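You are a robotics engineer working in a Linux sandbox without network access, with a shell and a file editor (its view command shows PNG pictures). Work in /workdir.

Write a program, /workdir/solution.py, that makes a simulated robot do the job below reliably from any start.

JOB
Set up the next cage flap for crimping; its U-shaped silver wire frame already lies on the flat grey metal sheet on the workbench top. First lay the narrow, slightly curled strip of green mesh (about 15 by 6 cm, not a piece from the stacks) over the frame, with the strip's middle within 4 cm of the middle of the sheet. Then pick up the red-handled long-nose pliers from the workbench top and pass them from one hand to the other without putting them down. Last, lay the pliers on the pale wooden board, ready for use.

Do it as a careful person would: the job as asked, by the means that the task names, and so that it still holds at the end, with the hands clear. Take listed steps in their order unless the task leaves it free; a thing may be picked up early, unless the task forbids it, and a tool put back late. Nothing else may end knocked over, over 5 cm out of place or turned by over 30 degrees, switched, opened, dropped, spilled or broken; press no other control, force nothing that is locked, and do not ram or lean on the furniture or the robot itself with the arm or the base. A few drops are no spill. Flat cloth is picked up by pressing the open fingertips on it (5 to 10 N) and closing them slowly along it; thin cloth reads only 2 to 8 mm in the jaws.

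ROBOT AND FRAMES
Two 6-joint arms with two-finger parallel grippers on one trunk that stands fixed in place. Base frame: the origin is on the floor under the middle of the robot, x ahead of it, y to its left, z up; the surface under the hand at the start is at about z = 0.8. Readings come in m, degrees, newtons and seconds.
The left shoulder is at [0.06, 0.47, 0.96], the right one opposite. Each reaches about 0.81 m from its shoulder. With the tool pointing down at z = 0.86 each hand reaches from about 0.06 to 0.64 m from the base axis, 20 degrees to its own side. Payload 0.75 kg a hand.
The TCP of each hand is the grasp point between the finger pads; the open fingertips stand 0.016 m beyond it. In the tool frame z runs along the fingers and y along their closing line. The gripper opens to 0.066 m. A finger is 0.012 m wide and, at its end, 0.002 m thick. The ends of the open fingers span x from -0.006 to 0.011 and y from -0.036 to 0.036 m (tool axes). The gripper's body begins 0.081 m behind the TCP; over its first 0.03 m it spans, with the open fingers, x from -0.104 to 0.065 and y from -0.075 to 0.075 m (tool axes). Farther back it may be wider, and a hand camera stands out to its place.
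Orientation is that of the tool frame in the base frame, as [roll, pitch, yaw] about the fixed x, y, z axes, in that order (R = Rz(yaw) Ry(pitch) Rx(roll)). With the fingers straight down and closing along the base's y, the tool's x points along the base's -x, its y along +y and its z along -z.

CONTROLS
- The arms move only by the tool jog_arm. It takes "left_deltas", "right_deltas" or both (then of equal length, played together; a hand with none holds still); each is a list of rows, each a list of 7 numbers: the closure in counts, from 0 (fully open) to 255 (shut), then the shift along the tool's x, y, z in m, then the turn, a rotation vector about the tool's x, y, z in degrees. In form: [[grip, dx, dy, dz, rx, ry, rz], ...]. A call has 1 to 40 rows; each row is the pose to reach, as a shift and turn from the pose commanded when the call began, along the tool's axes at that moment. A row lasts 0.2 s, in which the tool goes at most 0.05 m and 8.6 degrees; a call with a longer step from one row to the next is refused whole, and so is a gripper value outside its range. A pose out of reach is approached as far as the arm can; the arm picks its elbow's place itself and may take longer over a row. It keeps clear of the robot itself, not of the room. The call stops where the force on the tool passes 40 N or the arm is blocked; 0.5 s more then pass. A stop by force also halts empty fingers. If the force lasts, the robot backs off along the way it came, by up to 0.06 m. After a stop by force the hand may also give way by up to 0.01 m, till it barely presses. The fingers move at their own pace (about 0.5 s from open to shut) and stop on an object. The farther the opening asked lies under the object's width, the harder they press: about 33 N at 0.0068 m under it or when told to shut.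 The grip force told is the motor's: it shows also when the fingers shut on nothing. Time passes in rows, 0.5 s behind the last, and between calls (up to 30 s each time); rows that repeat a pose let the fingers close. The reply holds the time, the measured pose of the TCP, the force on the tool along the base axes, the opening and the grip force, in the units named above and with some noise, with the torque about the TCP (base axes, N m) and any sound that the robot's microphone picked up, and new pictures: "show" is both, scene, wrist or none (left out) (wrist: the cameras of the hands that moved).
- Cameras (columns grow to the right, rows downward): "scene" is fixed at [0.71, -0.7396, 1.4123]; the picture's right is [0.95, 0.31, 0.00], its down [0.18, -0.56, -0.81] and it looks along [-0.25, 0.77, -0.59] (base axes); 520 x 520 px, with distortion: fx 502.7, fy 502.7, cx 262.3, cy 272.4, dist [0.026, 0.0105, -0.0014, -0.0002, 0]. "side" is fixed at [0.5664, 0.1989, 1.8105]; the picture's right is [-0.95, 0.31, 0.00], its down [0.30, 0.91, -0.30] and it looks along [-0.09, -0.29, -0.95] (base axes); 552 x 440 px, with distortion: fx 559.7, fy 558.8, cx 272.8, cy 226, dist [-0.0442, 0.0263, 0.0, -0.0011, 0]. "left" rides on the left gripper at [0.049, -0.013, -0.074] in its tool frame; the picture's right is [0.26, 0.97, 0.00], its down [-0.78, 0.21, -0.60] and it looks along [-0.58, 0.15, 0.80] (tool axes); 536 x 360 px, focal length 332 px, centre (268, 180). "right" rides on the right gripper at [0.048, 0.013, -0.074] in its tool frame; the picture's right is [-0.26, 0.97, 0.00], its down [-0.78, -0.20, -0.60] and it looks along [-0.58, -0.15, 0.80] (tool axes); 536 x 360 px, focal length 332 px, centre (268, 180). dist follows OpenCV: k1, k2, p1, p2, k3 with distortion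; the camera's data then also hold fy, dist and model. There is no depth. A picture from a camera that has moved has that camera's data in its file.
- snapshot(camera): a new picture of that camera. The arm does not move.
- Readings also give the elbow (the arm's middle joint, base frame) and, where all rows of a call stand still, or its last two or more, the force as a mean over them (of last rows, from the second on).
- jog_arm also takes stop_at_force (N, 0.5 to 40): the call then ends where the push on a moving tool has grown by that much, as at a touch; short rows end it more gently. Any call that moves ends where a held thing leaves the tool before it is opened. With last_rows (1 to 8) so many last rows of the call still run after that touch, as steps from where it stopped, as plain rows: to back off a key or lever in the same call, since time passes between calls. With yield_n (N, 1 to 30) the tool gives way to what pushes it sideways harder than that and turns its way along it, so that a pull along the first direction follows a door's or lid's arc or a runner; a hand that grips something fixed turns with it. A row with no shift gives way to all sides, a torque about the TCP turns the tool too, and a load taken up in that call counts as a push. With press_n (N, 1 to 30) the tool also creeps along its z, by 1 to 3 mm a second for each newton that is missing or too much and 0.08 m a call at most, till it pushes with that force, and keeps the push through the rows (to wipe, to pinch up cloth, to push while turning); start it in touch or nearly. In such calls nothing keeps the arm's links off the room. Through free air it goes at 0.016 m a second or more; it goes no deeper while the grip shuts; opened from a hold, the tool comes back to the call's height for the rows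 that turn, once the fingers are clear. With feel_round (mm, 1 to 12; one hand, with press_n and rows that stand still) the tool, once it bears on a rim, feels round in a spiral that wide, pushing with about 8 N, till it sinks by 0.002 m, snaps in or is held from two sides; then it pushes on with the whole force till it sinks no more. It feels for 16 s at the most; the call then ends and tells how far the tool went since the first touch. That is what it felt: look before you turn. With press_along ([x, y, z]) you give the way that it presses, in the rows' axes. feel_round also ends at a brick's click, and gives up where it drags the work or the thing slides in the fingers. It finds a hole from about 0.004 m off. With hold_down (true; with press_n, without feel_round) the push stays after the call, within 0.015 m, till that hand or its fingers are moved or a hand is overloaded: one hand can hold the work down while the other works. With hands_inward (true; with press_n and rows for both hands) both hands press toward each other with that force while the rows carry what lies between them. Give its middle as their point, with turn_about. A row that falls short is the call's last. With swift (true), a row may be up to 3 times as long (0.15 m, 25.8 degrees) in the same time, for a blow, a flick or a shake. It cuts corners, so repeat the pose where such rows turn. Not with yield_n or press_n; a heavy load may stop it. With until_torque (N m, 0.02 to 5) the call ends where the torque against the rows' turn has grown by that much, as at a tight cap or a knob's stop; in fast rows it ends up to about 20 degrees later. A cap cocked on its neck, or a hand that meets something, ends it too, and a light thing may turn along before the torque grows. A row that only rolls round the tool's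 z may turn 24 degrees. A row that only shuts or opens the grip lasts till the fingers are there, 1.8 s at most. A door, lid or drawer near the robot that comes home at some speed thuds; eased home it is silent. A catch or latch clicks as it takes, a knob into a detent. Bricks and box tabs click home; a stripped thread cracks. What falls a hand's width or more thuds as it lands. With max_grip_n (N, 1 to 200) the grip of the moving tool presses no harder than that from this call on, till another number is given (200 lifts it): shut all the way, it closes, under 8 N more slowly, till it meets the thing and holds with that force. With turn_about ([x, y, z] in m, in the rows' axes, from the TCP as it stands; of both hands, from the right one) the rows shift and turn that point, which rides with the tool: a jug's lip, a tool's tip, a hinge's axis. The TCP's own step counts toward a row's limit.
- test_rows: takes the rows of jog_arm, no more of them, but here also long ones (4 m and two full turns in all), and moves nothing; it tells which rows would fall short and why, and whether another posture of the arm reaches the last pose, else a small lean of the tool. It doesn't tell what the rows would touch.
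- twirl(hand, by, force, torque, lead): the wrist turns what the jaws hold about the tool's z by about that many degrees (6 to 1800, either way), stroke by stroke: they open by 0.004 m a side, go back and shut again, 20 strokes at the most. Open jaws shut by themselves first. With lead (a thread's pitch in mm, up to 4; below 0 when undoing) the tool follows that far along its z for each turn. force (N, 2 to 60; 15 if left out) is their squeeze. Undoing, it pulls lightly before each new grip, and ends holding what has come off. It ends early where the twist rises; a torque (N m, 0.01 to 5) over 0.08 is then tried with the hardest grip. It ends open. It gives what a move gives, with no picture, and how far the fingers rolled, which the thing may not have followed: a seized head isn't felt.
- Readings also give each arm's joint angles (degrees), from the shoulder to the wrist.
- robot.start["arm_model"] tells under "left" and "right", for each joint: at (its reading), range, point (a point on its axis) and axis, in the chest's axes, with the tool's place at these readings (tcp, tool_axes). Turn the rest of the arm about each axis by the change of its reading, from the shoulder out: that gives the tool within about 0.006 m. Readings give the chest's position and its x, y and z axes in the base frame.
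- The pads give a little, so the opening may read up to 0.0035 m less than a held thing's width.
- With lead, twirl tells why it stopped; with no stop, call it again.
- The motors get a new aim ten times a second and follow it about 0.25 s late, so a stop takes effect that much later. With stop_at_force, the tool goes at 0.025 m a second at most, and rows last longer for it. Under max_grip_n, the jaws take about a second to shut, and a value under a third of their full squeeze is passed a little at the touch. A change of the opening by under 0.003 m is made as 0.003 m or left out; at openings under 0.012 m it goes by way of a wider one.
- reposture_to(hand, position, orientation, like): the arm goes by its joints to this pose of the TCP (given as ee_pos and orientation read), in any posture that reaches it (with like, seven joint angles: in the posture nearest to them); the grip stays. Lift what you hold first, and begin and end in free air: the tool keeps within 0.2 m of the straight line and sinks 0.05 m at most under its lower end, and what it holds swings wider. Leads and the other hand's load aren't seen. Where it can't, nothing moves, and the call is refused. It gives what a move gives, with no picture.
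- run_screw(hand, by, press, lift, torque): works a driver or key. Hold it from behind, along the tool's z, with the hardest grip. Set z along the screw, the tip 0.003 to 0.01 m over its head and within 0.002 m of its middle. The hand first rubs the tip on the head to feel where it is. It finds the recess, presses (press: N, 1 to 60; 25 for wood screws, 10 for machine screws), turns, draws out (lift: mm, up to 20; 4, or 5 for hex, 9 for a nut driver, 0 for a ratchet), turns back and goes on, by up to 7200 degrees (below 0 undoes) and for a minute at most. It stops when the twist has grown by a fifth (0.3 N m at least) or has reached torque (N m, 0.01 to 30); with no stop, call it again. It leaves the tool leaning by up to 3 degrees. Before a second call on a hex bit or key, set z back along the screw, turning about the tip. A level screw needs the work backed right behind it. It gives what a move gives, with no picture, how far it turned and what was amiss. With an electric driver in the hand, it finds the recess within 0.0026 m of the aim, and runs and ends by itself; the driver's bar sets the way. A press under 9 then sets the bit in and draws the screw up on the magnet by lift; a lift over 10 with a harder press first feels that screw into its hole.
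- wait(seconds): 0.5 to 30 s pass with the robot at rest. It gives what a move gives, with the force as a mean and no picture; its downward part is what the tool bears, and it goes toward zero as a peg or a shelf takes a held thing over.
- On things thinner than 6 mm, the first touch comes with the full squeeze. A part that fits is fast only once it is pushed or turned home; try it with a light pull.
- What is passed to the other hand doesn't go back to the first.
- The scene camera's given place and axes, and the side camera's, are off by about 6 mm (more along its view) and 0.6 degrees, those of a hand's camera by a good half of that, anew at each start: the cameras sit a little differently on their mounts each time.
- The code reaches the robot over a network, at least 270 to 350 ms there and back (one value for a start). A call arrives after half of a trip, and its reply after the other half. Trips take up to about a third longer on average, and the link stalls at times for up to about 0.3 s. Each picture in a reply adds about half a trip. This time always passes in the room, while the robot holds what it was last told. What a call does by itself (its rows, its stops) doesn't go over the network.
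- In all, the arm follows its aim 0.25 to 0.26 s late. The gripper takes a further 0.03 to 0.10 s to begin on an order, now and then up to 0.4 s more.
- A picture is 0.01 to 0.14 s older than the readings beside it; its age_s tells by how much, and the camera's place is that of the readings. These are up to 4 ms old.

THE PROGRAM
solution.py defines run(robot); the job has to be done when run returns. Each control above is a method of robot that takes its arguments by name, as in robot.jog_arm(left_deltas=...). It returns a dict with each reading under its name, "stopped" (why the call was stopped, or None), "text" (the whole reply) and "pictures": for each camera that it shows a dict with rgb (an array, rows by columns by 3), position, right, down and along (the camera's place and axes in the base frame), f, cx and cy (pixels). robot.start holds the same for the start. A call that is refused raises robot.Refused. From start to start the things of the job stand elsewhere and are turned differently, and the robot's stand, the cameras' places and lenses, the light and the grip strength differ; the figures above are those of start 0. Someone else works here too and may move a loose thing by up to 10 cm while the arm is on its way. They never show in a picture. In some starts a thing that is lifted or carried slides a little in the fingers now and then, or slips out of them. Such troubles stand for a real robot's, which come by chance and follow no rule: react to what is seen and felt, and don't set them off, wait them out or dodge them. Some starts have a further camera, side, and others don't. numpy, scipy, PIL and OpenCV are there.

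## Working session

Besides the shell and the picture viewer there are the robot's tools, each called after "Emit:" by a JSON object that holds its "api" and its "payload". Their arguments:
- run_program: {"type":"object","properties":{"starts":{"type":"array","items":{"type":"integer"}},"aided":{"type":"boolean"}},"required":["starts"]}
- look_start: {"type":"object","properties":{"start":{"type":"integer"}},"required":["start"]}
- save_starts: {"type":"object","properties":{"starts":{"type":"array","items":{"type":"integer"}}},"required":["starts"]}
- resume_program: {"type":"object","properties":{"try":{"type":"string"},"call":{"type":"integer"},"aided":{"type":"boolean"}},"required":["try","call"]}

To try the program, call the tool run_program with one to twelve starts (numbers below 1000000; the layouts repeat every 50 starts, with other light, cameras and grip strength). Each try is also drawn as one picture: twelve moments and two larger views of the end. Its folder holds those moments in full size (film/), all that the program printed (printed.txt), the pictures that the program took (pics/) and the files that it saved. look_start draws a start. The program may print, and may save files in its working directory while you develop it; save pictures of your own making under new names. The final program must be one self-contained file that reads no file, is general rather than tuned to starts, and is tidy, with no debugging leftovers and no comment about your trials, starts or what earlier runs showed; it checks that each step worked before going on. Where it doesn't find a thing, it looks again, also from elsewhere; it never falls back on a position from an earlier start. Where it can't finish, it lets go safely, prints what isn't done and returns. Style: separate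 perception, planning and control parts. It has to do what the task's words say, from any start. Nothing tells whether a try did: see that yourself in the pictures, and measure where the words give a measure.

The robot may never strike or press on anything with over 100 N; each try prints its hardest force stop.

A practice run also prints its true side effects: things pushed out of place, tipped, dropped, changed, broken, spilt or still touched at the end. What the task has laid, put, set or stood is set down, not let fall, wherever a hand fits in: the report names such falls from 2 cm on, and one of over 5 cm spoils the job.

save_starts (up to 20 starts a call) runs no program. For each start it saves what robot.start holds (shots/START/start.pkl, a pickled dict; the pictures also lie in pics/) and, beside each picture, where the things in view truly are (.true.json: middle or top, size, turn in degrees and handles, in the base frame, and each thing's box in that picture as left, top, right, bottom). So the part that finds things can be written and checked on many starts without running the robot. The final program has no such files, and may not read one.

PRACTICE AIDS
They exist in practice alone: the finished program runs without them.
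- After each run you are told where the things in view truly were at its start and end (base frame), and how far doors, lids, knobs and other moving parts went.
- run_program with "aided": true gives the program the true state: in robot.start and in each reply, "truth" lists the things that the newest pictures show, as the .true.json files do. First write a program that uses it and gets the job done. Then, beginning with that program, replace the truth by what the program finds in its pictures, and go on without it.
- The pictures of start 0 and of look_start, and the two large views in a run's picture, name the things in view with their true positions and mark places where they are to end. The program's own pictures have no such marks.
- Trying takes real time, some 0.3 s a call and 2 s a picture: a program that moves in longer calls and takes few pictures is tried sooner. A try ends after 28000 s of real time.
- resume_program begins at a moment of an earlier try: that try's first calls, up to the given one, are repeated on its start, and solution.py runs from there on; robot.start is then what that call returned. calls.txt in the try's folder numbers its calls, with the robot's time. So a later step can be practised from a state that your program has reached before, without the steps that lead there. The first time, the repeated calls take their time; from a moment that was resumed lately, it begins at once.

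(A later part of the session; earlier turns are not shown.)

```bash
cd /workdir; cat src/e_plan.py
```

```text
# ======================================================================================
# Planning
# ======================================================================================

OTHER = {"left": "right", "right": "left"}
TOOL_POINTS = np.vstack([*fingers(flat_pose(0, 0, 0, 0), 0.026), GRIPPER, (GRIPPER + [0.003, 0, 0.016]) / 2,
                         [0, 0, -0.22] + 0.05 * CUBE])
PLIERS_POINTS = np.array([[u, side * v, -PLIERS_HEIGHT] for side in (1, -1) for u, v in
                          [(0.052, 0.002), (0.025, 0.006), (0.0, 0.01), (-0.03, 0.017), (-0.065, 0.026), (-0.1, 0.025)]])
PLIERS_BULK = PLIERS_POINTS[PLIERS_POINTS[:, 0] > -0.07]
PLIERS_MIDDLE = np.array([-0.024, 0.0, 0.0])
PLIERS_HEEL = -0.075
STRIP_POINTS = np.c_[block(STRIP_SIZE, 0.03), np.full(15, -STRIP_WIRES.height)]
PASS_HEIGHT = BENCH_Z + 0.056
PASS_ANGLE = 88.0


@dataclass(frozen=True)
class Site:
    """A place to grip the pliers, in their frame, and how the fingers lean there.

    On the bench the fingers end lift above the pliers' underside; in the air they reach depth below it.
    Pliers that are slid by this place go by pace in each row.
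    """
    u: float
    v: float
    direction: float
    opening: float
    tilts: tuple = (10, 20, 30, 38, 44, 50, 54, 57)
    squeeze: float = 200
    widths: tuple = (0.007, 0.016)
    lift: float = 0.0
    depth: float = 0.0
    pace: float = 0.008
    dislike: float = 0.0


@dataclass(frozen=True)
class Grip:
    """Fingers that come off centre swing the pliers about their heel as they close; askew ones turn them square."""
    hand: str
    site: Site
    tilt: float
    skew: float = 0.0
    swing: float = 0.0

    @property
    def swung(self):
        return flat_pose(PLIERS_HEEL, 0, 0, self.swing) @ flat_pose(-PLIERS_HEEL, 0, 0, 0)

    @property
    def opening(self):
        return min(self.site.opening + 0.004 * abs(self.swing), FULL_OPENING)

    @cached_property
    def hold(self):
        """The tool's pose in the pliers' frame; the fingers' lowest corner is level with their underside."""
        axes = tool_axes(self.site.direction + self.skew, self.tilt)
        pad, corner = axes @ [0.005, 0.0, 0.011], axes @ [0.010, 0.0, 0.016]
        place = np.array([self.site.u - pad[0], self.site.v - pad[1], -PLIERS_HEIGHT - corner[2]])
        return self.swung @ Pose(place, axes)


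@dataclass(frozen=True)
class Move:
    """A grip on the lying pliers, to lift them or else to bring them to a goal on the bench.

    They are slid there along a way (poses of the tool), or without a way just nudged by a closing finger.
    """
    cost: float = np.inf
    grip: Grip = None
    goal: Pose = None
    way: list = None


def cheapest(moves):
    return min(moves, key=lambda move: move.cost, default=Move())


# Two hands fit on one handle if they lean away from each other, and each holds the pliers level.
END = Site(-0.072, -0.0204, 3.0, 0.026, (20, 30, 38, 44, 50, 56), depth=0.003)
NECK = Site(-0.043, -0.0138, 194.0, 0.021, (20, 32, 38, 44, 51), depth=0.001)
# By the head or a handle's tail, far pliers can be steered over the bench to where a hand can pick them up.
STEER_SITES = (Site(0.011, 0.0, 180.0, 0.034, squeeze=14, widths=(0.011, 0.026), lift=0.0015),
               Site(0.019, 0.0, 180.0, 0.034, squeeze=10, widths=(0.009, 0.024), lift=0.0015, dislike=1.5),
               Site(-0.086, -0.0205, 0.0, 0.028, squeeze=14, widths=(0.006, 0.016)),
               Site(-0.086, 0.0205, 0.0, 0.028, squeeze=14, widths=(0.006, 0.016), dislike=1.0))
# The tapering nose holds only in a square grip, for a slow, straight tug; the deeper the grip, the safer.
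TUG_SITES = tuple(Site(u, 0.0, 180.0, 0.03, (30, 38, 44, 50, 54, 57, 59), squeeze=7, widths=(0.002, 0.02), lift=0.002,
                       pace=0.003, dislike=4 * ramp(u, 0.02, 0.05) ** 2) for u in np.arange(0.023, 0.05, 0.002))
NUDGE_SITES = (Site(0.028, 0.0, 180.0, 0.03, lift=0.001, dislike=1.0),
               Site(0.035, 0.0, 180.0, 0.03, lift=0.001, dislike=2.0))
NUDGE_OPENING = 0.014
SKEWS = (0, -10, 10, -20, 20, -30, 30, -40, 40)
SWINGS = (0, -5, 5, -10, 10)
SHARES = np.linspace(0, 1, 13)
SLIDE_CLEARANCE = 0.006


def strip_hold(direction, tilt):
    """The tool's pose in the strip's frame: a finger on each long edge, at the crown of its arch."""
    axes = tool_axes(direction, tilt)
    return Pose(-axes @ [0.0025, 0.0, 0.007], axes)


def best(options, what):
    """The option of least cost, from pairs of cost and option."""
    cost, option = min(options, key=lambda pair: pair[0], default=(np.inf, None))
    if not np.isfinite(cost):
        raise Trouble(f"there is no way to {what}")
    return option


class Planner:
    """Chooses hands, grips and poses for the bench as it stands; each choice has a cost."""

    def __init__(self, calibration, things, clutter, moving=None):
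        self.calibration, self.things = calibration, things
        grid = bench_grid(*BENCH_AREA, MAP_STEP / 3)[::3, ::3]
        heights = clutter
        for name, size, height in (("sheet", SHEET_SIZE, 0.003), ("board", BOARD_SIZE, BOARD_HEIGHT),
                                   ("strip", STRIP_SIZE, 0.02)):
            if name != moving:
                heights = np.maximum(heights, height * (covers(things[name], size, grid) > 0))
        self.heights = cv2.dilate(heights, np.ones((7, 7)))
        self.layings = {}

    def ground(self, points):
        cells = ((points[:, :2] - np.min(BENCH_AREA, axis=1)) / MAP_STEP).astype(int)
        return self.heights[tuple(np.clip(cells, 0, np.array(self.heights.shape) - 1).T)]

    def crowding(self, points):
        """The cost of points that reach down into things on the bench."""
        ground = self.ground(points)
        return 0.5 * np.sum((ground > 0) * ramp(ground + BENCH_Z - points[:, 2], -0.004, 0.006))

    def strain(self, hand, pose):
        """The cost of an arm that is near full stretch, near a joint's end or near a straight wrist."""
        model = self.calibration.models[hand]
        if model.slack(pose) <= 0.001:
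            return np.inf
        angles = self.calibration.readings_for(hand, pose)
        _, _, elbow, roll, pitch, spin = angles
        if not model.in_range(angles, 1.0) or pitch < 6:
            return np.inf
        return (4 * ramp(elbow, 45, 10) ** 2 + 8 * ramp(elbow, 22, 6) + ramp(elbow, 130, 165) + ramp(pitch, 25, 6)
                + ramp(pitch, 110, 126) + ramp(max(abs(roll), abs(spin)), 130, 175))

    def effort(self, hand, pose):
        strain = self.strain(hand, pose)
        return strain + self.crowding(pose.apply(TOOL_POINTS)) if np.isfinite(strain) else strain

    def viewpoint(self, hand, target, distance, direction):
        """A pose from which the hand's camera sees a place well, between and above the fingertips."""
        mount = self.calibration.mount(hand)
        ray = mount.R @ [0.0, -0.15, 1.0]
        seen = mount.p + np.outer(np.array([1.0, 1.2, 1.5, 2.0]) * distance, ray / np.linalg.norm(ray))
        options = []
        for turn, tilt, (farther, point) in itertools.product((0, 25, -25, 50, -50), range(-10, 51, 10), enumerate(seen)):
            axes = tool_axes(direction + turn, tilt)
            pose = Pose(target - axes @ point, axes)
            if pose.p[2] > target[2] + 0.075:
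                cost = abs(turn) / 30 + abs(tilt - 5) / 30 + 0.6 * farther + self.strain(hand, pose)
                options.append((cost + 0.2 * self.crowding(pose.apply(TOOL_POINTS)), pose))
        return best(options, f"look at {target.round(2)} with the {hand} hand")

    def strip_move(self, goal):
        """The hand, its hold and where it lays the strip: at the goal, else where the other hand gets on with it."""
        strip, options = self.things["strip"], []
        midway = [flat_pose(x, y, BENCH_Z + STRIP_WIRES.height, yaw) for x, y, yaw in itertools.product(
            (0.36, 0.42), np.arange(-0.15, 0.16, 0.03), range(0, 360, 45))]
        midway = [pose for pose in midway if not self.ground(pose.apply(STRIP_POINTS)).any()
                  and np.linalg.norm(pose.p - strip.p) > 0.04]
        for hand, direction, tilt in itertools.product(HANDS, (0, 180), (0, -10, 10, 20, 30, 40)):
            hold = strip_hold(direction, tilt)
            cost = self.strain(hand, strip @ hold) + abs(tilt) / 25
            if np.isfinite(cost):
                options += [(cost + self.effort(hand, pose @ hold), (hand, hold, pose))
                            for pose in (goal, goal @ flat_pose(0, 0, 0, 180))]
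                options += [(cost + 6 + self.strain(hand, pose @ hold) + 10 * np.linalg.norm(pose.p - goal.p),
                             (hand, hold, pose)) for pose in midway]
        return best(options, "bring the strip to the sheet")

    @cached_property
    def board_places(self):
        """Poses of the pliers on the board, least cost first; only the handles' tails may overhang, at a high cost."""
        board, places = self.things["board"], []
        for du, dv, yaw in itertools.product(np.arange(-6, 7) * 0.015, np.arange(-3, 4) * 0.015, range(0, 360, 15)):
            pose = board @ flat_pose(du, dv, PLIERS_HEIGHT, yaw) @ flat_pose(*-PLIERS_MIDDLE, 0)
            margin = covers(board, BOARD_SIZE, pose.apply(PLIERS_POINTS)).min()
            if covers(board, BOARD_SIZE, pose.apply(PLIERS_BULK)).min() > 0.003:
                cost = 2 * ramp(margin, 0.035, 0.0) ** 2 + 8 * ramp(margin, 0.006, -0.03) + 15 * np.hypot(du, dv)
                places.append((cost, pose))
        return sorted(places, key=lambda place: place[0])

    def laying(self, grip):
        """The cost of laying the pliers on the board with this grip, and the pose to lay them in."""
        if grip not in self.layings:
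            found = (np.inf, None)
            for cost, pose in self.board_places:
                if cost < found[0]:
                    found = min(found, (cost + self.effort(grip.hand, pose @ grip.hold), pose), key=lambda pair: pair[0])
            self.layings[grip] = found
        return self.layings[grip]

    def taking(self, grip):
        """The cost of going on with the other hand from this grip, and that hand's grip."""
        site = NECK if grip.site == END else END
        grips = [Grip(OTHER[grip.hand], site, tilt) for tilt in site.tilts if tilt + grip.tilt >= PASS_ANGLE]
        return min([(self.laying(other)[0] + abs(other.tilt - 44) / 10, other) for other in grips],
                   key=lambda pair: pair[0], default=(np.inf, None))

    def meeting(self, giving, taking):
        """Where the pliers change hands: in easy reach of both, and over the bare bench."""
        side, options = 1 if giving.hand == "right" else -1, []
        for x, y, direction in itertools.product(np.arange(0.36, 0.57, 0.04), np.arange(-0.15, 0.16, 0.025),
                                                 range(60, 121, 10)):
            pose = flat_pose(x, y, PASS_HEIGHT, side * direction - giving.site.direction)
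            cost = self.strain(giving.hand, pose @ giving.hold) + self.strain(taking.hand, pose @ taking.hold)
            if np.isfinite(cost):
                tool = pose @ taking.hold
                cost += self.strain(taking.hand, tool.shifted(-0.045 * tool.R[:, 2])) + abs(direction - 90) / 100
                options.append((cost + self.crowding(pose.at_height(BENCH_Z + 0.007).apply(PLIERS_POINTS)) / 2, pose))
        return best(options, "pass the pliers from hand to hand")

    def grips(self, hand, sites, skews=(0,), swings=(0,)):
        """The three best grips at these sites on the pliers as they lie."""
        grips = [Grip(hand, site, *angles) for site in sites for angles in itertools.product(site.tilts, skews, swings)]
        moves = [Move(self.effort(hand, self.things["pliers"] @ grip.hold) + grip.site.dislike + (grip.skew / 22) ** 2
                      + abs(grip.swing) / 30 + ramp(grip.tilt, 40, 60), grip) for grip in grips]
        return [move for move in sorted(moves, key=lambda move: move.cost)[:3] if np.isfinite(move.cost)]

    def squared(self, grip):
        """The pliers' pose once this grip has turned them square to the fingers."""
        return self.things["pliers"] @ grip.hold @ Grip(grip.hand, grip.site, grip.tilt).hold.inverse()

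    def sliding(self, grip, goal, rises):
        """The move that slides the pliers to a goal; each rise is a way for the fingers to stand up as they go."""
        start, moves = self.squared(grip), []
        short = wrap(goal.yaw - start.yaw)
        for turn, rise in itertools.product((short, short - 360 * np.sign(short)), rises):
            if rise[-1] <= grip.tilt and abs(turn) < 200:
                places = [flat_pose(*start.p + share * (goal.p - start.p), start.yaw + share * turn) for share in SHARES]
                way = [(place @ Grip(grip.hand, grip.site, tilt).hold).shifted((grip.site.lift + SLIDE_CLEARANCE) * UP)
                       for place, tilt in zip(places, grip.tilt - rise)]
                effort = np.mean([self.effort(grip.hand, pose) for pose in way])
                if np.isfinite(effort):
                    angles = [self.calibration.readings_for(grip.hand, pose) for pose in way]
                    scrape = np.mean([self.crowding(place.apply(PLIERS_POINTS)) for place in places])
                    if np.abs(np.diff(angles, axis=0)).max() < 30:
                        moves.append(Move(effort + 3 * scrape + rise[-1] / 60, grip, goal, way))
        return cheapest(moves)

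    def steering(self, hand, onward):
        """The move that steers the pliers toward where this hand can take one of the onward grips."""
        pliers, chosen = self.things["pliers"], self.grips(hand, STEER_SITES, SKEWS)
        places = [flat_pose(x, y, pliers.p[2], yaw) @ flat_pose(*-PLIERS_MIDDLE, 0) for x, y, yaw in itertools.product(
            np.arange(0.42, 0.70, 0.03), np.arange(-0.18, 0.19, 0.03), range(0, 360, 15))]
        places = [pose for pose in places if not self.ground(pose.apply(PLIERS_POINTS * [1.15, 1.6, 1])).any()]
        if not chosen or not places:
            return Move()
        marks = np.array([pose.apply(PLIERS_POINTS[[0, 5]]).ravel() for pose in [pliers] + places])
        distances = 6 * np.linalg.norm(marks[:, None] - marks[None, 1:], axis=2)
        picking = np.array([min(cost + 2 * self.effort(hand, pose @ grip.hold) for grip, cost in onward.items())
                            for pose in places])
        costs = distances[0] + np.minimum(picking, 2 + np.min(2 * distances[1:] + picking, axis=1))
        found = Move()
        for taking, k in itertools.product(chosen, np.argsort(costs)[:150]):
            if taking.cost + costs[k] < found.cost and distances[0, k] > 0.2:
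                move = self.sliding(taking.grip, places[k], np.outer((0, 10, 20, 32, 45), SHARES))
                found = cheapest([found, replace(move, cost=move.cost + taking.cost + costs[k])])
        return found

    def tugging(self, hand):
        """The move that draws the pliers straight in by the nose, or that first nudges it round toward the arm.

        The fingers start by standing up a little: a stretched arm that starts by folding reads its friction as a blow.
        """
        pliers, moves = self.things["pliers"], []
        for taking, length in itertools.product(self.grips(hand, TUG_SITES, swings=SWINGS), (0.02, 0.04, 0.06)):
            goal = self.squared(taking.grip) @ flat_pose(length, 0, 0, 0)
            move = self.sliding(taking.grip, goal, [np.minimum(1 + 490 * length * SHARES, 8.3)])
            moves.append(replace(move, cost=move.cost + taking.cost + 40 * (0.06 - length)))
        askew = wrap(bearing(self.calibration.models[hand].shoulder - pliers.p) - pliers.yaw)
        if abs(askew) > 15:
            moves += [Move(nudge.cost + 1, nudge.grip, pliers @ nudge.grip.swung)
                      for nudge in self.grips(hand, NUDGE_SITES, SKEWS, [max(SWINGS) * np.sign(askew)])]
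        return cheapest(moves)

    def pliers_move(self, hand, to_pass):
        """This hand's best next move on the lying pliers, whether it is to pass them on or to lay them."""
        grips = [Grip(hand, site, tilt) for site in (END, NECK) for tilt in site.tilts]
        costs = [(self.taking if to_pass else self.laying)(grip)[0] + abs(grip.tilt - 42) / 20 for grip in grips]
        onward = {grip: cost for grip, cost in zip(grips, costs) if np.isfinite(cost)}
        if not onward:
            return Move()
        least = min(onward.values())
        found = cheapest(Move(cost + self.effort(hand, self.things["pliers"] @ grip.hold), grip)
                         for grip, cost in onward.items())
        if found.cost > least + 2:
            move = self.steering(hand, {grip: cost for grip, cost in onward.items() if 38 <= grip.tilt <= 44} or onward)
            found = cheapest([found, replace(move, cost=move.cost + 1.5)])
        if found.cost > least + 8:
            move = self.tugging(hand)
            found = cheapest([found, replace(move, cost=move.cost + least + 8)])
        return found
```

Emit:
{"api": "run_program", "payload": {"starts": [830,831,832,833,834,835,837,838,839]}}

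```text
start 830: the program ran to its end; ended at 228 s after 101 calls; force stops 0; side effects: none; picture: runs/081_start830/film.png
truly, at the start (base frame, m): curled fifteen by six centimetre mesh panel middle [0.362, -0.005, 0.807], turned 154.0 degrees; zinc sheet middle [0.41, -0.23, 0.801], turned -90.0 degrees; long-nose pliers middle [0.672, -0.12, 0.807], turned -177.0 degrees; cage base board middle [0.356, 0.197, 0.807], turned 95.0 degrees; wire frame middle [0.451, -0.209, 0.803], turned -90.0 degrees; bottle cap middle [0.589, -0.431, 0.995], turned -70.0 degrees; long-nose pliers handle middle [0.695, -0.143, 0.807], turned to 0.0 degrees (shut 0.0, open 30.0); water bottle middle [0.589, -0.431, 0.899], turned -70.0 degrees
truly, at the end (base frame, m): curled fifteen by six centimetre mesh panel middle [0.403, -0.22, 0.81], turned 0.0 degrees; zinc sheet middle [0.41, -0.23, 0.801], turned -90.0 degrees; long-nose pliers middle [0.348, 0.194, 0.822], turned -84.0 degrees; cage base board middle [0.356, 0.197, 0.807], turned 95.0 degrees; long-nose pliers handle middle [0.368, 0.218, 0.822], turned to 0.0 degrees (shut 0.0, open 30.0); wire frame middle [0.451, -0.209, 0.803], turned -90.0 degrees; bottle cap middle [0.589, -0.431, 0.995], turned -70.0 degrees; water bottle middle [0.589, -0.431, 0.899], turned -70.0 degrees
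truly, parts that move: long-nose pliers handle turns from 0 (shut) to 30 (open) degrees: 0 at the start, 0 to 1 on the way, 0 at the end; row of wire tips turns from 0 (shut) to 120 (open) degrees: -0 at the start, -0 to -0 on the way, -0 at the end; row of wire tips turns from 0 (shut) to 120 (open) degrees: -0 at the start, -0 to -0 on the way, -0 at the end; row of wire tips turns from 0 (shut) to 120 (open) degrees: -0 at the start, -0 to -0 on the way, -0 at the end
Done: the strip lies over the frame, and the pliers changed hands and lie on the board.

start 831: the program ran to its end; ended at 264 s after 119 calls; force stops 0; side effects: none; picture: runs/081_start831/film.png
truly, at the start (base frame, m): curled fifteen by six centimetre mesh panel middle [0.287, -0.017, 0.807], turned -114.0 degrees; zinc sheet middle [0.41, -0.23, 0.801], turned -90.0 degrees; long-nose pliers middle [0.579, 0.016, 0.807], turned -92.0 degrees; cage base board middle [0.38, 0.15, 0.807], turned 0.0 degrees; wire frame middle [0.451, -0.209, 0.803], turned -90.0 degrees; bottle cap middle [0.589, -0.431, 0.995], turned -70.0 degrees; long-nose pliers handle middle [0.603, 0.036, 0.807], turned to 0.0 degrees (shut 0.0, open 30.0); water bottle middle [0.589, -0.431, 0.899], turned -70.0 degrees; mesh square middle [0.741, 0.133, 0.848], turned -90.0 degrees; mesh square middle [0.742, 0.133, 0.846], turned -90.0 degrees; mesh square middle [0.742, 0.133, 0.844], turned -90.0 degrees; mesh square middle [0.742, 0.133, 0.842], turned -90.0 degrees; spike stand middle [0.726, 0.133, 0.867], turned -90.0 degrees; mesh square middle [0.743, 0.133, 0.84], turned -90.0 degrees; mesh square middle [0.742, 0.133, 0.838], turned -91.0 degrees; mesh square middle [0.743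, 0.132, 0.836], turned -91.0 degrees
truly, at the end (base frame, m): curled fifteen by six centimetre mesh panel middle [0.4, -0.218, 0.81], turned 179.0 degrees; zinc sheet middle [0.41, -0.23, 0.801], turned -90.0 degrees; long-nose pliers middle [0.382, 0.144, 0.822], turned 0.0 degrees; cage base board middle [0.38, 0.15, 0.807], turned 0.0 degrees; wire frame middle [0.451, -0.209, 0.803], turned -90.0 degrees; long-nose pliers handle middle [0.361, 0.167, 0.822], turned to 0.0 degrees (shut 0.0, open 30.0); bottle cap middle [0.589, -0.431, 0.995], turned -70.0 degrees; water bottle middle [0.589, -0.431, 0.899], turned -70.0 degrees
truly, parts that move: long-nose pliers handle turns from 0 (shut) to 30 (open) degrees: 0 at the start, 0 to 0.4 on the way, 0 at the end; row of wire tips turns from 0 (shut) to 120 (open) degrees: -0 at the start, -0 to -0 on the way, -0 at the end; row of wire tips turns from 0 (shut) to 120 (open) degrees: -0 at the start, -0 to -0 on the way, -0 at the end; row of wire tips turns from 0 (shut) to 120 (open) degrees: -0 at the start, -0 to -0 on the way, -0 at the end; row of wire tips turns from 0 (shut) to 120 (open) degrees: -0 at the start, -0 to -0 on the way, -0 at the end; row of wire tips turns from 0 (shut) to 120 (open) degrees: -0 at the start, -0 to -0 on the way, -0 at the end; row of wire tips turns from 0 (shut) to 120 (open) degrees: -0 at the start, -0 to -0 on the way, -0 at the end; row of wire tips turns from 0 (shut) to 120 (open) degrees: -0 at the start, -0 to -0 on the way, -0 at the end
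Done: the strip lies over the frame, and the pliers changed hands and lie on the board.

start 832: the program ran to its end; ended at 210 s after 97 calls; force stops 0; side effects: none; picture: runs/081_start832/film.png
truly, at the start (base frame, m): curled fifteen by six centimetre mesh panel middle [0.388, -0.043, 0.807], turned 102.0 degrees; zinc sheet middle [0.41, -0.23, 0.801], turned -90.0 degrees; long-nose pliers middle [0.605, 0.05, 0.807], turned 100.0 degrees; cage base board middle [0.297, 0.197, 0.807], turned -91.0 degrees; wire frame middle [0.451, -0.209, 0.803], turned -90.0 degrees; bottle cap middle [0.589, -0.431, 0.995], turned -70.0 degrees; long-nose pliers handle middle [0.586, 0.025, 0.807], turned to 0.0 degrees (shut 0.0, open 30.0); water bottle middle [0.589, -0.431, 0.899], turned -70.0 degrees
truly, at the end (base frame, m): curled fifteen by six centimetre mesh panel middle [0.406, -0.218, 0.81], turned 0.0 degrees; zinc sheet middle [0.41, -0.23, 0.801], turned -90.0 degrees; long-nose pliers middle [0.309, 0.199, 0.822], turned 88.0 degrees; cage base board middle [0.297, 0.197, 0.807], turned -91.0 degrees; long-nose pliers handle middle [0.285, 0.179, 0.822], turned to 0.3 degrees (shut 0.0, open 30.0); wire frame middle [0.451, -0.209, 0.803], turned -90.0 degrees; bottle cap middle [0.589, -0.431, 0.995], turned -70.0 degrees; water bottle middle [0.589, -0.431, 0.899], turned -70.0 degrees
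truly, parts that move: long-nose pliers handle turns from 0 (shut) to 30 (open) degrees: 0 at the start, 0 to 0.4 on the way, 0.3 at the end; row of wire tips turns from 0 (shut) to 120 (open) degrees: -0 at the start, -0 to -0 on the way, -0 at the end; row of wire tips turns from 0 (shut) to 120 (open) degrees: -0 at the start, -0 to -0 on the way, -0 at the end; row of wire ends turns from 0 (shut) to 100 (open) degrees: -0 at the start, -0 to -0 on the way, -0 at the end; row of wire tips turns from 0 (shut) to 120 (open) degrees: -0 at the start, -0 to -0 on the way, -0 at the end; row of wire ends turns from 0 (shut) to 100 (open) degrees: -0 at the start, -0 to -0 on the way, -0 at the end; row of wire tips turns from 0 (shut) to 120 (open) degrees: -0 at the start, -0 to -0 on the way, -0 at the end; row of wire tips turns from 0 (shut) to 120 (open) degrees: -0 at the start, -0 to -0 on the way, -0 at the end
Done: the strip lies over the frame, and the pliers changed hands and lie on the board.

start 833: the program ran to its end; ended at 231 s after 110 calls; force stops 0; side effects: none; picture: runs/081_start833/film.png
truly, at the start (base frame, m): curled fifteen by six centimetre mesh panel middle [0.336, -0.015, 0.807], turned 130.0 degrees; zinc sheet middle [0.41, -0.23, 0.801], turned -90.0 degrees; long-nose pliers middle [0.54, -0.074, 0.807], turned -26.0 degrees; cage base board middle [0.339, 0.217, 0.807], turned 103.0 degrees; wire frame middle [0.451, -0.209, 0.803], turned -90.0 degrees; long-nose pliers handle middle [0.532, -0.044, 0.807], turned to 0.0 degrees (shut 0.0, open 30.0); bottle cap middle [0.589, -0.431, 0.995], turned -70.0 degrees; water bottle middle [0.589, -0.431, 0.899], turned -70.0 degrees; finished mesh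 flap middle [0.598, 0.294, 0.822], turned 138.0 degrees; finished mesh flap middle [0.601, 0.296, 0.825], turned 137.0 degrees; finished mesh flap middle [0.597, 0.302, 0.829], turned 138.0 degrees; finished mesh flap middle [0.594, 0.293, 0.812], turned 136.0 degrees; finished mesh flap middle [0.59, 0.299, 0.815], turned 135.0 degrees; finished mesh flap middle [0.597, 0.306, 0.832], turned 134.0 degrees; finished mesh flap middle [0.602, 0.304, 0.836], turned 139.0 degrees; finished mesh flap middle [0.592, 0.295, 0.808], turned 137.0 degrees
truly, at the end (base frame, m): curled fifteen by six centimetre mesh panel middle [0.414, -0.22, 0.81], turned 0.0 degrees; zinc sheet middle [0.41, -0.23, 0.801], turned -90.0 degrees; long-nose pliers middle [0.348, 0.217, 0.822], turned 88.0 degrees; cage base board middle [0.339, 0.217, 0.807], turned 103.0 degrees; long-nose pliers handle middle [0.324, 0.197, 0.822], turned to 0.6 degrees (shut 0.0, open 30.0); wire frame middle [0.451, -0.209, 0.803], turned -90.0 degrees; bottle cap middle [0.589, -0.431, 0.995], turned -70.0 degrees; water bottle middle [0.589, -0.431, 0.899], turned -70.0 degrees
truly, parts that move: long-nose pliers handle turns from 0 (shut) to 30 (open) degrees: 0 at the start, 0 to 0.6 on the way, 0.6 at the end; row of wire tips turns from 0 (shut) to 120 (open) degrees: -0 at the start, -0 to -0 on the way, -0 at the end; row of wire tips turns from 0 (shut) to 120 (open) degrees: -0 at the start, -0 to -0 on the way, -0 at the end; row of wire tips turns from 0 (shut) to 120 (open) degrees: -0 at the start, -0 to -0 on the way, -0 at the end; row of wire tips turns from 0 (shut) to 120 (open) degrees: -0 at the start, -0 to -0 on the way, -0 at the end; row of wire tips turns from 0 (shut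) to 120 (open) degrees: -0 at the start, -0 to -0 on the way, -0 at the end; row of wire tips turns from 0 (shut) to 120 (open) degrees: -0 at the start, -0 to -0 on the way, -0 at the end; row of wire tips turns from 0 (shut) to 120 (open) degrees: -0 at the start, -0 to -0 on the way, -0 at the end
Done: the strip lies over the frame, and the pliers changed hands and lie on the board.

start 834: the program ran to its end; ended at 292 s after 133 calls; force stops 0; side effects: none; picture: runs/081_start834/film.png
truly, at the start (base frame, m): curled fifteen by six centimetre mesh panel middle [0.336, -0.061, 0.807], turned 22.0 degrees; zinc sheet middle [0.41, -0.23, 0.801], turned -90.0 degrees; long-nose pliers middle [0.674, -0.125, 0.807], turned 134.0 degrees; cage base board middle [0.329, 0.163, 0.807], turned 74.0 degrees; wire frame middle [0.451, -0.209, 0.803], turned -90.0 degrees; bottle cap middle [0.589, -0.431, 0.995], turned -70.0 degrees; water bottle middle [0.589, -0.431, 0.899], turned -70.0 degrees; finished mesh flap middle [0.598, 0.294, 0.822], turned 138.0 degrees; finished mesh flap middle [0.597, 0.302, 0.829], turned 138.0 degrees; finished mesh flap middle [0.601, 0.296, 0.825], turned 137.0 degrees; finished mesh flap middle [0.594, 0.293, 0.812], turned 136.0 degrees; finished mesh flap middle [0.59, 0.299, 0.815], turned 135.0 degrees; finished mesh flap middle [0.602, 0.304, 0.836], turned 139.0 degrees; finished mesh flap middle [0.597, 0.306, 0.832], turned 134.0 degrees; finished mesh flap middle [0.592, 0.295, 0.808], turned 137.0 degrees; finished mesh flap middle [0.591, 0.298, 0.802], turned 131.0 degrees
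truly, at the end (base frame, m): curled fifteen by six centimetre mesh panel middle [0.396, -0.222, 0.81], turned 0.0 degrees; zinc sheet middle [0.41, -0.23, 0.801], turned -90.0 degrees; long-nose pliers middle [0.321, 0.166, 0.822], turned -106.0 degrees; cage base board middle [0.331, 0.162, 0.807], turned 74.0 degrees; wire frame middle [0.451, -0.209, 0.803], turned -90.0 degrees; long-nose pliers handle middle [0.35, 0.179, 0.822], turned to 0.5 degrees (shut 0.0, open 30.0); bottle cap middle [0.589, -0.431, 0.995], turned -70.0 degrees; water bottle middle [0.589, -0.431, 0.899], turned -70.0 degrees
truly, parts that move: row of wire tips turns from 0 (shut) to 120 (open) degrees: -0 at the start, -0 to -0 on the way, -0 at the end; row of wire tips turns from 0 (shut) to 120 (open) degrees: -0 at the start, -0 to -0 on the way, -0 at the end; long-nose pliers handle turns from 0 (shut) to 30 (open) degrees: 0 at the start, 0 to 0.6 on the way, 0.5 at the end; row of wire tips turns from 0 (shut) to 120 (open) degrees: -0 at the start, -0 to -0 on the way, -0 at the end; row of wire tips turns from 0 (shut) to 120 (open) degrees: -0 at the start, -0 to -0 on the way, -0 at the end; row of wire tips turns from 0 (shut) to 120 (open) degrees: -0 at the start, -0 to -0 on the way, -0 at the end; row of wire tips turns from 0 (shut) to 120 (open) degrees: -0 at the start, -0 to -0 on the way, -0 at the end; row of wire tips turns from 0 (shut) to 120 (open) degrees: -0 at the start, -0 to -0 on the way, -0 at the end
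Done: the strip lies over the frame, and the pliers changed hands and lie on the board.

start 835: the program ran to its end; ended at 276 s after 120 calls; force stops 0; side effects: none; picture: runs/081_start835/film.png
truly, at the start (base frame, m): curled fifteen by six centimetre mesh panel middle [0.493, 0.045, 0.807], turned 88.0 degrees; zinc sheet middle [0.41, -0.18, 0.801], turned -90.0 degrees; long-nose pliers middle [0.651, 0.071, 0.807], turned 172.0 degrees; cage base board middle [0.309, 0.236, 0.807], turned -120.0 degrees; wire frame middle [0.451, -0.159, 0.803], turned -90.0 degrees; long-nose pliers handle middle [0.669, 0.045, 0.807], turned to 0.0 degrees (shut 0.0, open 30.0); bottle cap middle [0.589, -0.381, 0.995], turned -70.0 degrees
truly, at the end (base frame, m): curled fifteen by six centimetre mesh panel middle [0.401, -0.171, 0.81], turned -1.0 degrees; zinc sheet middle [0.41, -0.18, 0.801], turned -90.0 degrees; long-nose pliers middle [0.322, 0.233, 0.822], turned 61.0 degrees; cage base board middle [0.31, 0.236, 0.807], turned -119.0 degrees; long-nose pliers handle middle [0.291, 0.227, 0.822], turned to 0.3 degrees (shut 0.0, open 30.0); bottle cap middle [0.589, -0.381, 0.995], turned -70.0 degrees; wire frame middle [0.451, -0.159, 0.803], turned -90.0 degrees; water bottle middle [0.589, -0.381, 0.899], turned -70.0 degrees
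truly, parts that move: long-nose pliers handle turns from 0 (shut) to 30 (open) degrees: 0 at the start, 0 to 0.4 on the way, 0.3 at the end; row of wire ends turns from 0 (shut) to 100 (open) degrees: -0 at the start, -0 to -0 on the way, -0 at the end; row of wire tips turns from 0 (shut) to 120 (open) degrees: -0 at the start, -0 to -0 on the way, -0 at the end; row of wire ends turns from 0 (shut) to 100 (open) degrees: -0 at the start, -0 to -0 on the way, -0 at the end; row of wire tips turns from 0 (shut) to 120 (open) degrees: -0 at the start, -0 to -0 on the way, -0 at the end; row of wire ends turns from 0 (shut) to 100 (open) degrees: 0 at the start, 0 to 0 on the way, 0 at the end; row of wire tips turns from 0 (shut) to 120 (open) degrees: -0 at the start, -0 to -0 on the way, -0 at the end; row of wire ends turns from 0 (shut) to 100 (open) degrees: -0 at the start, -0 to -0 on the way, -0 at the end
Done: the strip lies over the frame, and the pliers changed hands and lie on the board.

start 837: the program ran to its end; ended at 278 s after 127 calls; force stops 0; side effects: none; picture: runs/081_start837/film.png
truly, at the start (base frame, m): curled fifteen by six centimetre mesh panel middle [0.331, -0.122, 0.807], turned -28.0 degrees; zinc sheet middle [0.41, -0.28, 0.801], turned -90.0 degrees; long-nose pliers middle [0.634, -0.075, 0.807], turned -91.0 degrees; cage base board middle [0.361, 0.092, 0.807], turned -89.0 degrees; bottle cap middle [0.589, -0.481, 0.995], turned -70.0 degrees; water bottle middle [0.589, -0.481, 0.899], turned -70.0 degrees; wire frame middle [0.451, -0.259, 0.803], turned -90.0 degrees; long-nose pliers handle middle [0.657, -0.054, 0.807], turned to 0.0 degrees (shut 0.0, open 30.0); spike stand middle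 [0.726, 0.083, 0.867], turned -90.0 degrees; row of wire tips middle [0.742, 0.04, 0.847], turned to -0.0 degrees (shut 0.0, open 120.0); finished mesh flap middle [0.598, 0.244, 0.822], turned 138.0 degrees; mesh square middle [0.741, 0.083, 0.848], turned -90.0 degrees; finished mesh flap middle [0.594, 0.243, 0.812], turned 136.0 degrees; finished mesh flap middle [0.59, 0.249, 0.815], turned 135.0 degrees; finished mesh flap middle [0.601, 0.246, 0.825], turned 137.0 degrees; mesh square middle [0.742, 0.083, 0.844], turned -90.0 degrees
truly, at the end (base frame, m): curled fifteen by six centimetre mesh panel middle [0.4, -0.268, 0.81], turned 179.0 degrees; zinc sheet middle [0.41, -0.28, 0.801], turned -90.0 degrees; long-nose pliers middle [0.354, 0.088, 0.822], turned -88.0 degrees; cage base board middle [0.361, 0.092, 0.807], turned -89.0 degrees; wire frame middle [0.451, -0.259, 0.803], turned -90.0 degrees; bottle cap middle [0.589, -0.481, 0.995], turned -70.0 degrees; long-nose pliers handle middle [0.376, 0.11, 0.822], turned to 0.0 degrees (shut 0.0, open 30.0); water bottle middle [0.589, -0.481, 0.899], turned -70.0 degrees
truly, parts that move: long-nose pliers handle turns from 0 (shut) to 30 (open) degrees: 0 at the start, 0 to 0.4 on the way, 0 at the end; row of wire tips turns from 0 (shut) to 120 (open) degrees: -0 at the start, -0 to -0 on the way, -0 at the end; row of wire tips turns from 0 (shut) to 120 (open) degrees: -0 at the start, -0 to -0 on the way, -0 at the end; row of wire tips turns from 0 (shut) to 120 (open) degrees: -0 at the start, -0 to -0 on the way, -0 at the end; row of wire tips turns from 0 (shut) to 120 (open) degrees: -0 at the start, -0 to -0 on the way, -0 at the end; row of wire tips turns from 0 (shut) to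 120 (open) degrees: -0 at the start, -0 to -0 on the way, -0 at the end; row of wire tips turns from 0 (shut) to 120 (open) degrees: -0 at the start, -0 to -0 on the way, -0 at the end; row of wire tips turns from 0 (shut) to 120 (open) degrees: -0 at the start, -0 to -0 on the way, -0 at the end
Done: the strip lies over the frame, and the pliers changed hands and lie on the board.

start 838: the program ran to its end; ended at 251 s after 116 calls; force stops 0; side effects: none; picture: runs/081_start838/film.png
truly, at the start (base frame, m): curled fifteen by six centimetre mesh panel middle [0.312, -0.006, 0.807], turned 107.0 degrees; zinc sheet middle [0.41, -0.18, 0.801], turned -90.0 degrees; long-nose pliers middle [0.673, -0.089, 0.807], turned 103.0 degrees; cage base board middle [0.38, 0.2, 0.807], turned 0.0 degrees; wire frame middle [0.451, -0.159, 0.803], turned -90.0 degrees; bottle cap middle [0.589, -0.381, 0.995], turned -70.0 degrees; finished mesh flap middle [0.598, 0.344, 0.822], turned 138.0 degrees; finished mesh flap middle [0.597, 0.352, 0.829], turned 138.0 degrees; finished mesh flap middle [0.601, 0.346, 0.825], turned 137.0 degrees; finished mesh flap middle [0.602, 0.354, 0.836], turned 139.0 degrees; finished mesh flap middle [0.597, 0.356, 0.832], turned 134.0 degrees; finished mesh flap middle [0.594, 0.343, 0.812], turned 136.0 degrees; finished mesh flap middle [0.59, 0.349, 0.815], turned 135.0 degrees; finished mesh flap middle [0.592, 0.345, 0.808], turned 137.0 degrees; water bottle middle [0.589, -0.381, 0.899], turned -70.0 degrees; finished mesh flap middle [0.591, 0.361, 0.819], turned 131.0 degrees
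truly, at the end (base frame, m): curled fifteen by six centimetre mesh panel middle [0.399, -0.172, 0.81], turned -1.0 degrees; zinc sheet middle [0.41, -0.18, 0.801], turned -90.0 degrees; long-nose pliers middle [0.385, 0.207, 0.822], turned 180.0 degrees; cage base board middle [0.38, 0.2, 0.807], turned 0.0 degrees; bottle cap middle [0.589, -0.381, 0.995], turned -70.0 degrees; long-nose pliers handle middle [0.405, 0.183, 0.822], turned to 0.5 degrees (shut 0.0, open 30.0); wire frame middle [0.451, -0.159, 0.803], turned -90.0 degrees; water bottle middle [0.589, -0.381, 0.899], turned -70.0 degrees
truly, parts that move: row of wire tips turns from 0 (shut) to 120 (open) degrees: -0 at the start, -0 to -0 on the way, -0 at the end; row of wire tips turns from 0 (shut) to 120 (open) degrees: -0 at the start, -0 to -0 on the way, -0 at the end; row of wire tips turns from 0 (shut) to 120 (open) degrees: -0 at the start, -0 to -0 on the way, -0 at the end; row of wire tips turns from 0 (shut) to 120 (open) degrees: -0 at the start, -0 to -0 on the way, -0 at the end; row of wire ends turns from 0 (shut) to 100 (open) degrees: -0 at the start, -0 to -0 on the way, -0 at the end; row of wire tips turns from 0 (shut) to 120 (open) degrees: -0 at the start, -0 to -0 on the way, -0 at the end; long-nose pliers handle turns from 0 (shut) to 30 (open) degrees: 0 at the start, 0 to 0.6 on the way, 0.5 at the end
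Done: the strip lies over the frame, and the pliers changed hands and lie on the board.

start 839: the program ran to its end; ended at 274 s after 122 calls; force stops 0; side effects: base board was pushed out of place; picture: runs/081_start839/film.png
truly, at the start (base frame, m): curled fifteen by six centimetre mesh panel middle [0.493, -0.065, 0.807], turned -35.0 degrees; zinc sheet middle [0.41, -0.23, 0.801], turned -90.0 degrees; long-nose pliers middle [0.673, 0.001, 0.807], turned -38.0 degrees; cage base board middle [0.329, 0.274, 0.807], turned 70.0 degrees; wire frame middle [0.451, -0.209, 0.803], turned -90.0 degrees; bottle cap middle [0.589, -0.431, 0.995], turned -70.0 degrees; water bottle middle [0.589, -0.431, 0.899], turned -70.0 degrees
truly, at the end (base frame, m): curled fifteen by six centimetre mesh panel middle [0.404, -0.219, 0.81], turned 179.0 degrees; zinc sheet middle [0.41, -0.23, 0.801], turned -90.0 degrees; long-nose pliers middle [0.293, 0.277, 0.822], turned 69.0 degrees; cage base board middle [0.279, 0.31, 0.807], turned 71.0 degrees; long-nose pliers handle middle [0.264, 0.266, 0.822], turned to 0.0 degrees (shut 0.0, open 30.0); wire frame middle [0.451, -0.209, 0.803], turned -90.0 degrees; bottle cap middle [0.589, -0.431, 0.995], turned -70.0 degrees; water bottle middle [0.589, -0.431, 0.899], turned -70.0 degrees
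truly, parts that move: long-nose pliers handle turns from 0 (shut) to 30 (open) degrees: 0 at the start, 0 to 0.8 on the way, 0 at the end; row of wire tips turns from 0 (shut) to 120 (open) degrees: -0 at the start, -0 to -0 on the way, -0 at the end; row of wire tips turns from 0 (shut) to 120 (open) degrees: -0 at the start, -0 to -0 on the way, -0 at the end; row of wire ends turns from 0 (shut) to 100 (open) degrees: -0 at the start, -0 to -0 on the way, -0 at the end; row of wire tips turns from 0 (shut) to 120 (open) degrees: -0 at the start, -0 to -0 on the way, -0 at the end; row of wire ends turns from 0 (shut) to 100 (open) degrees: 0 at the start, 0 to 0 on the way, 0 at the end; row of wire ends turns from 0 (shut) to 100 (open) degrees: -0 at the start, -0 to -0 on the way, -0 at the end; row of wire tips turns from 0 (shut) to 120 (open) degrees: -0 at the start, -0 to -0 on the way, -0 at the end
Done: the strip lies over the frame, and the pliers changed hands and lie on the board.
```

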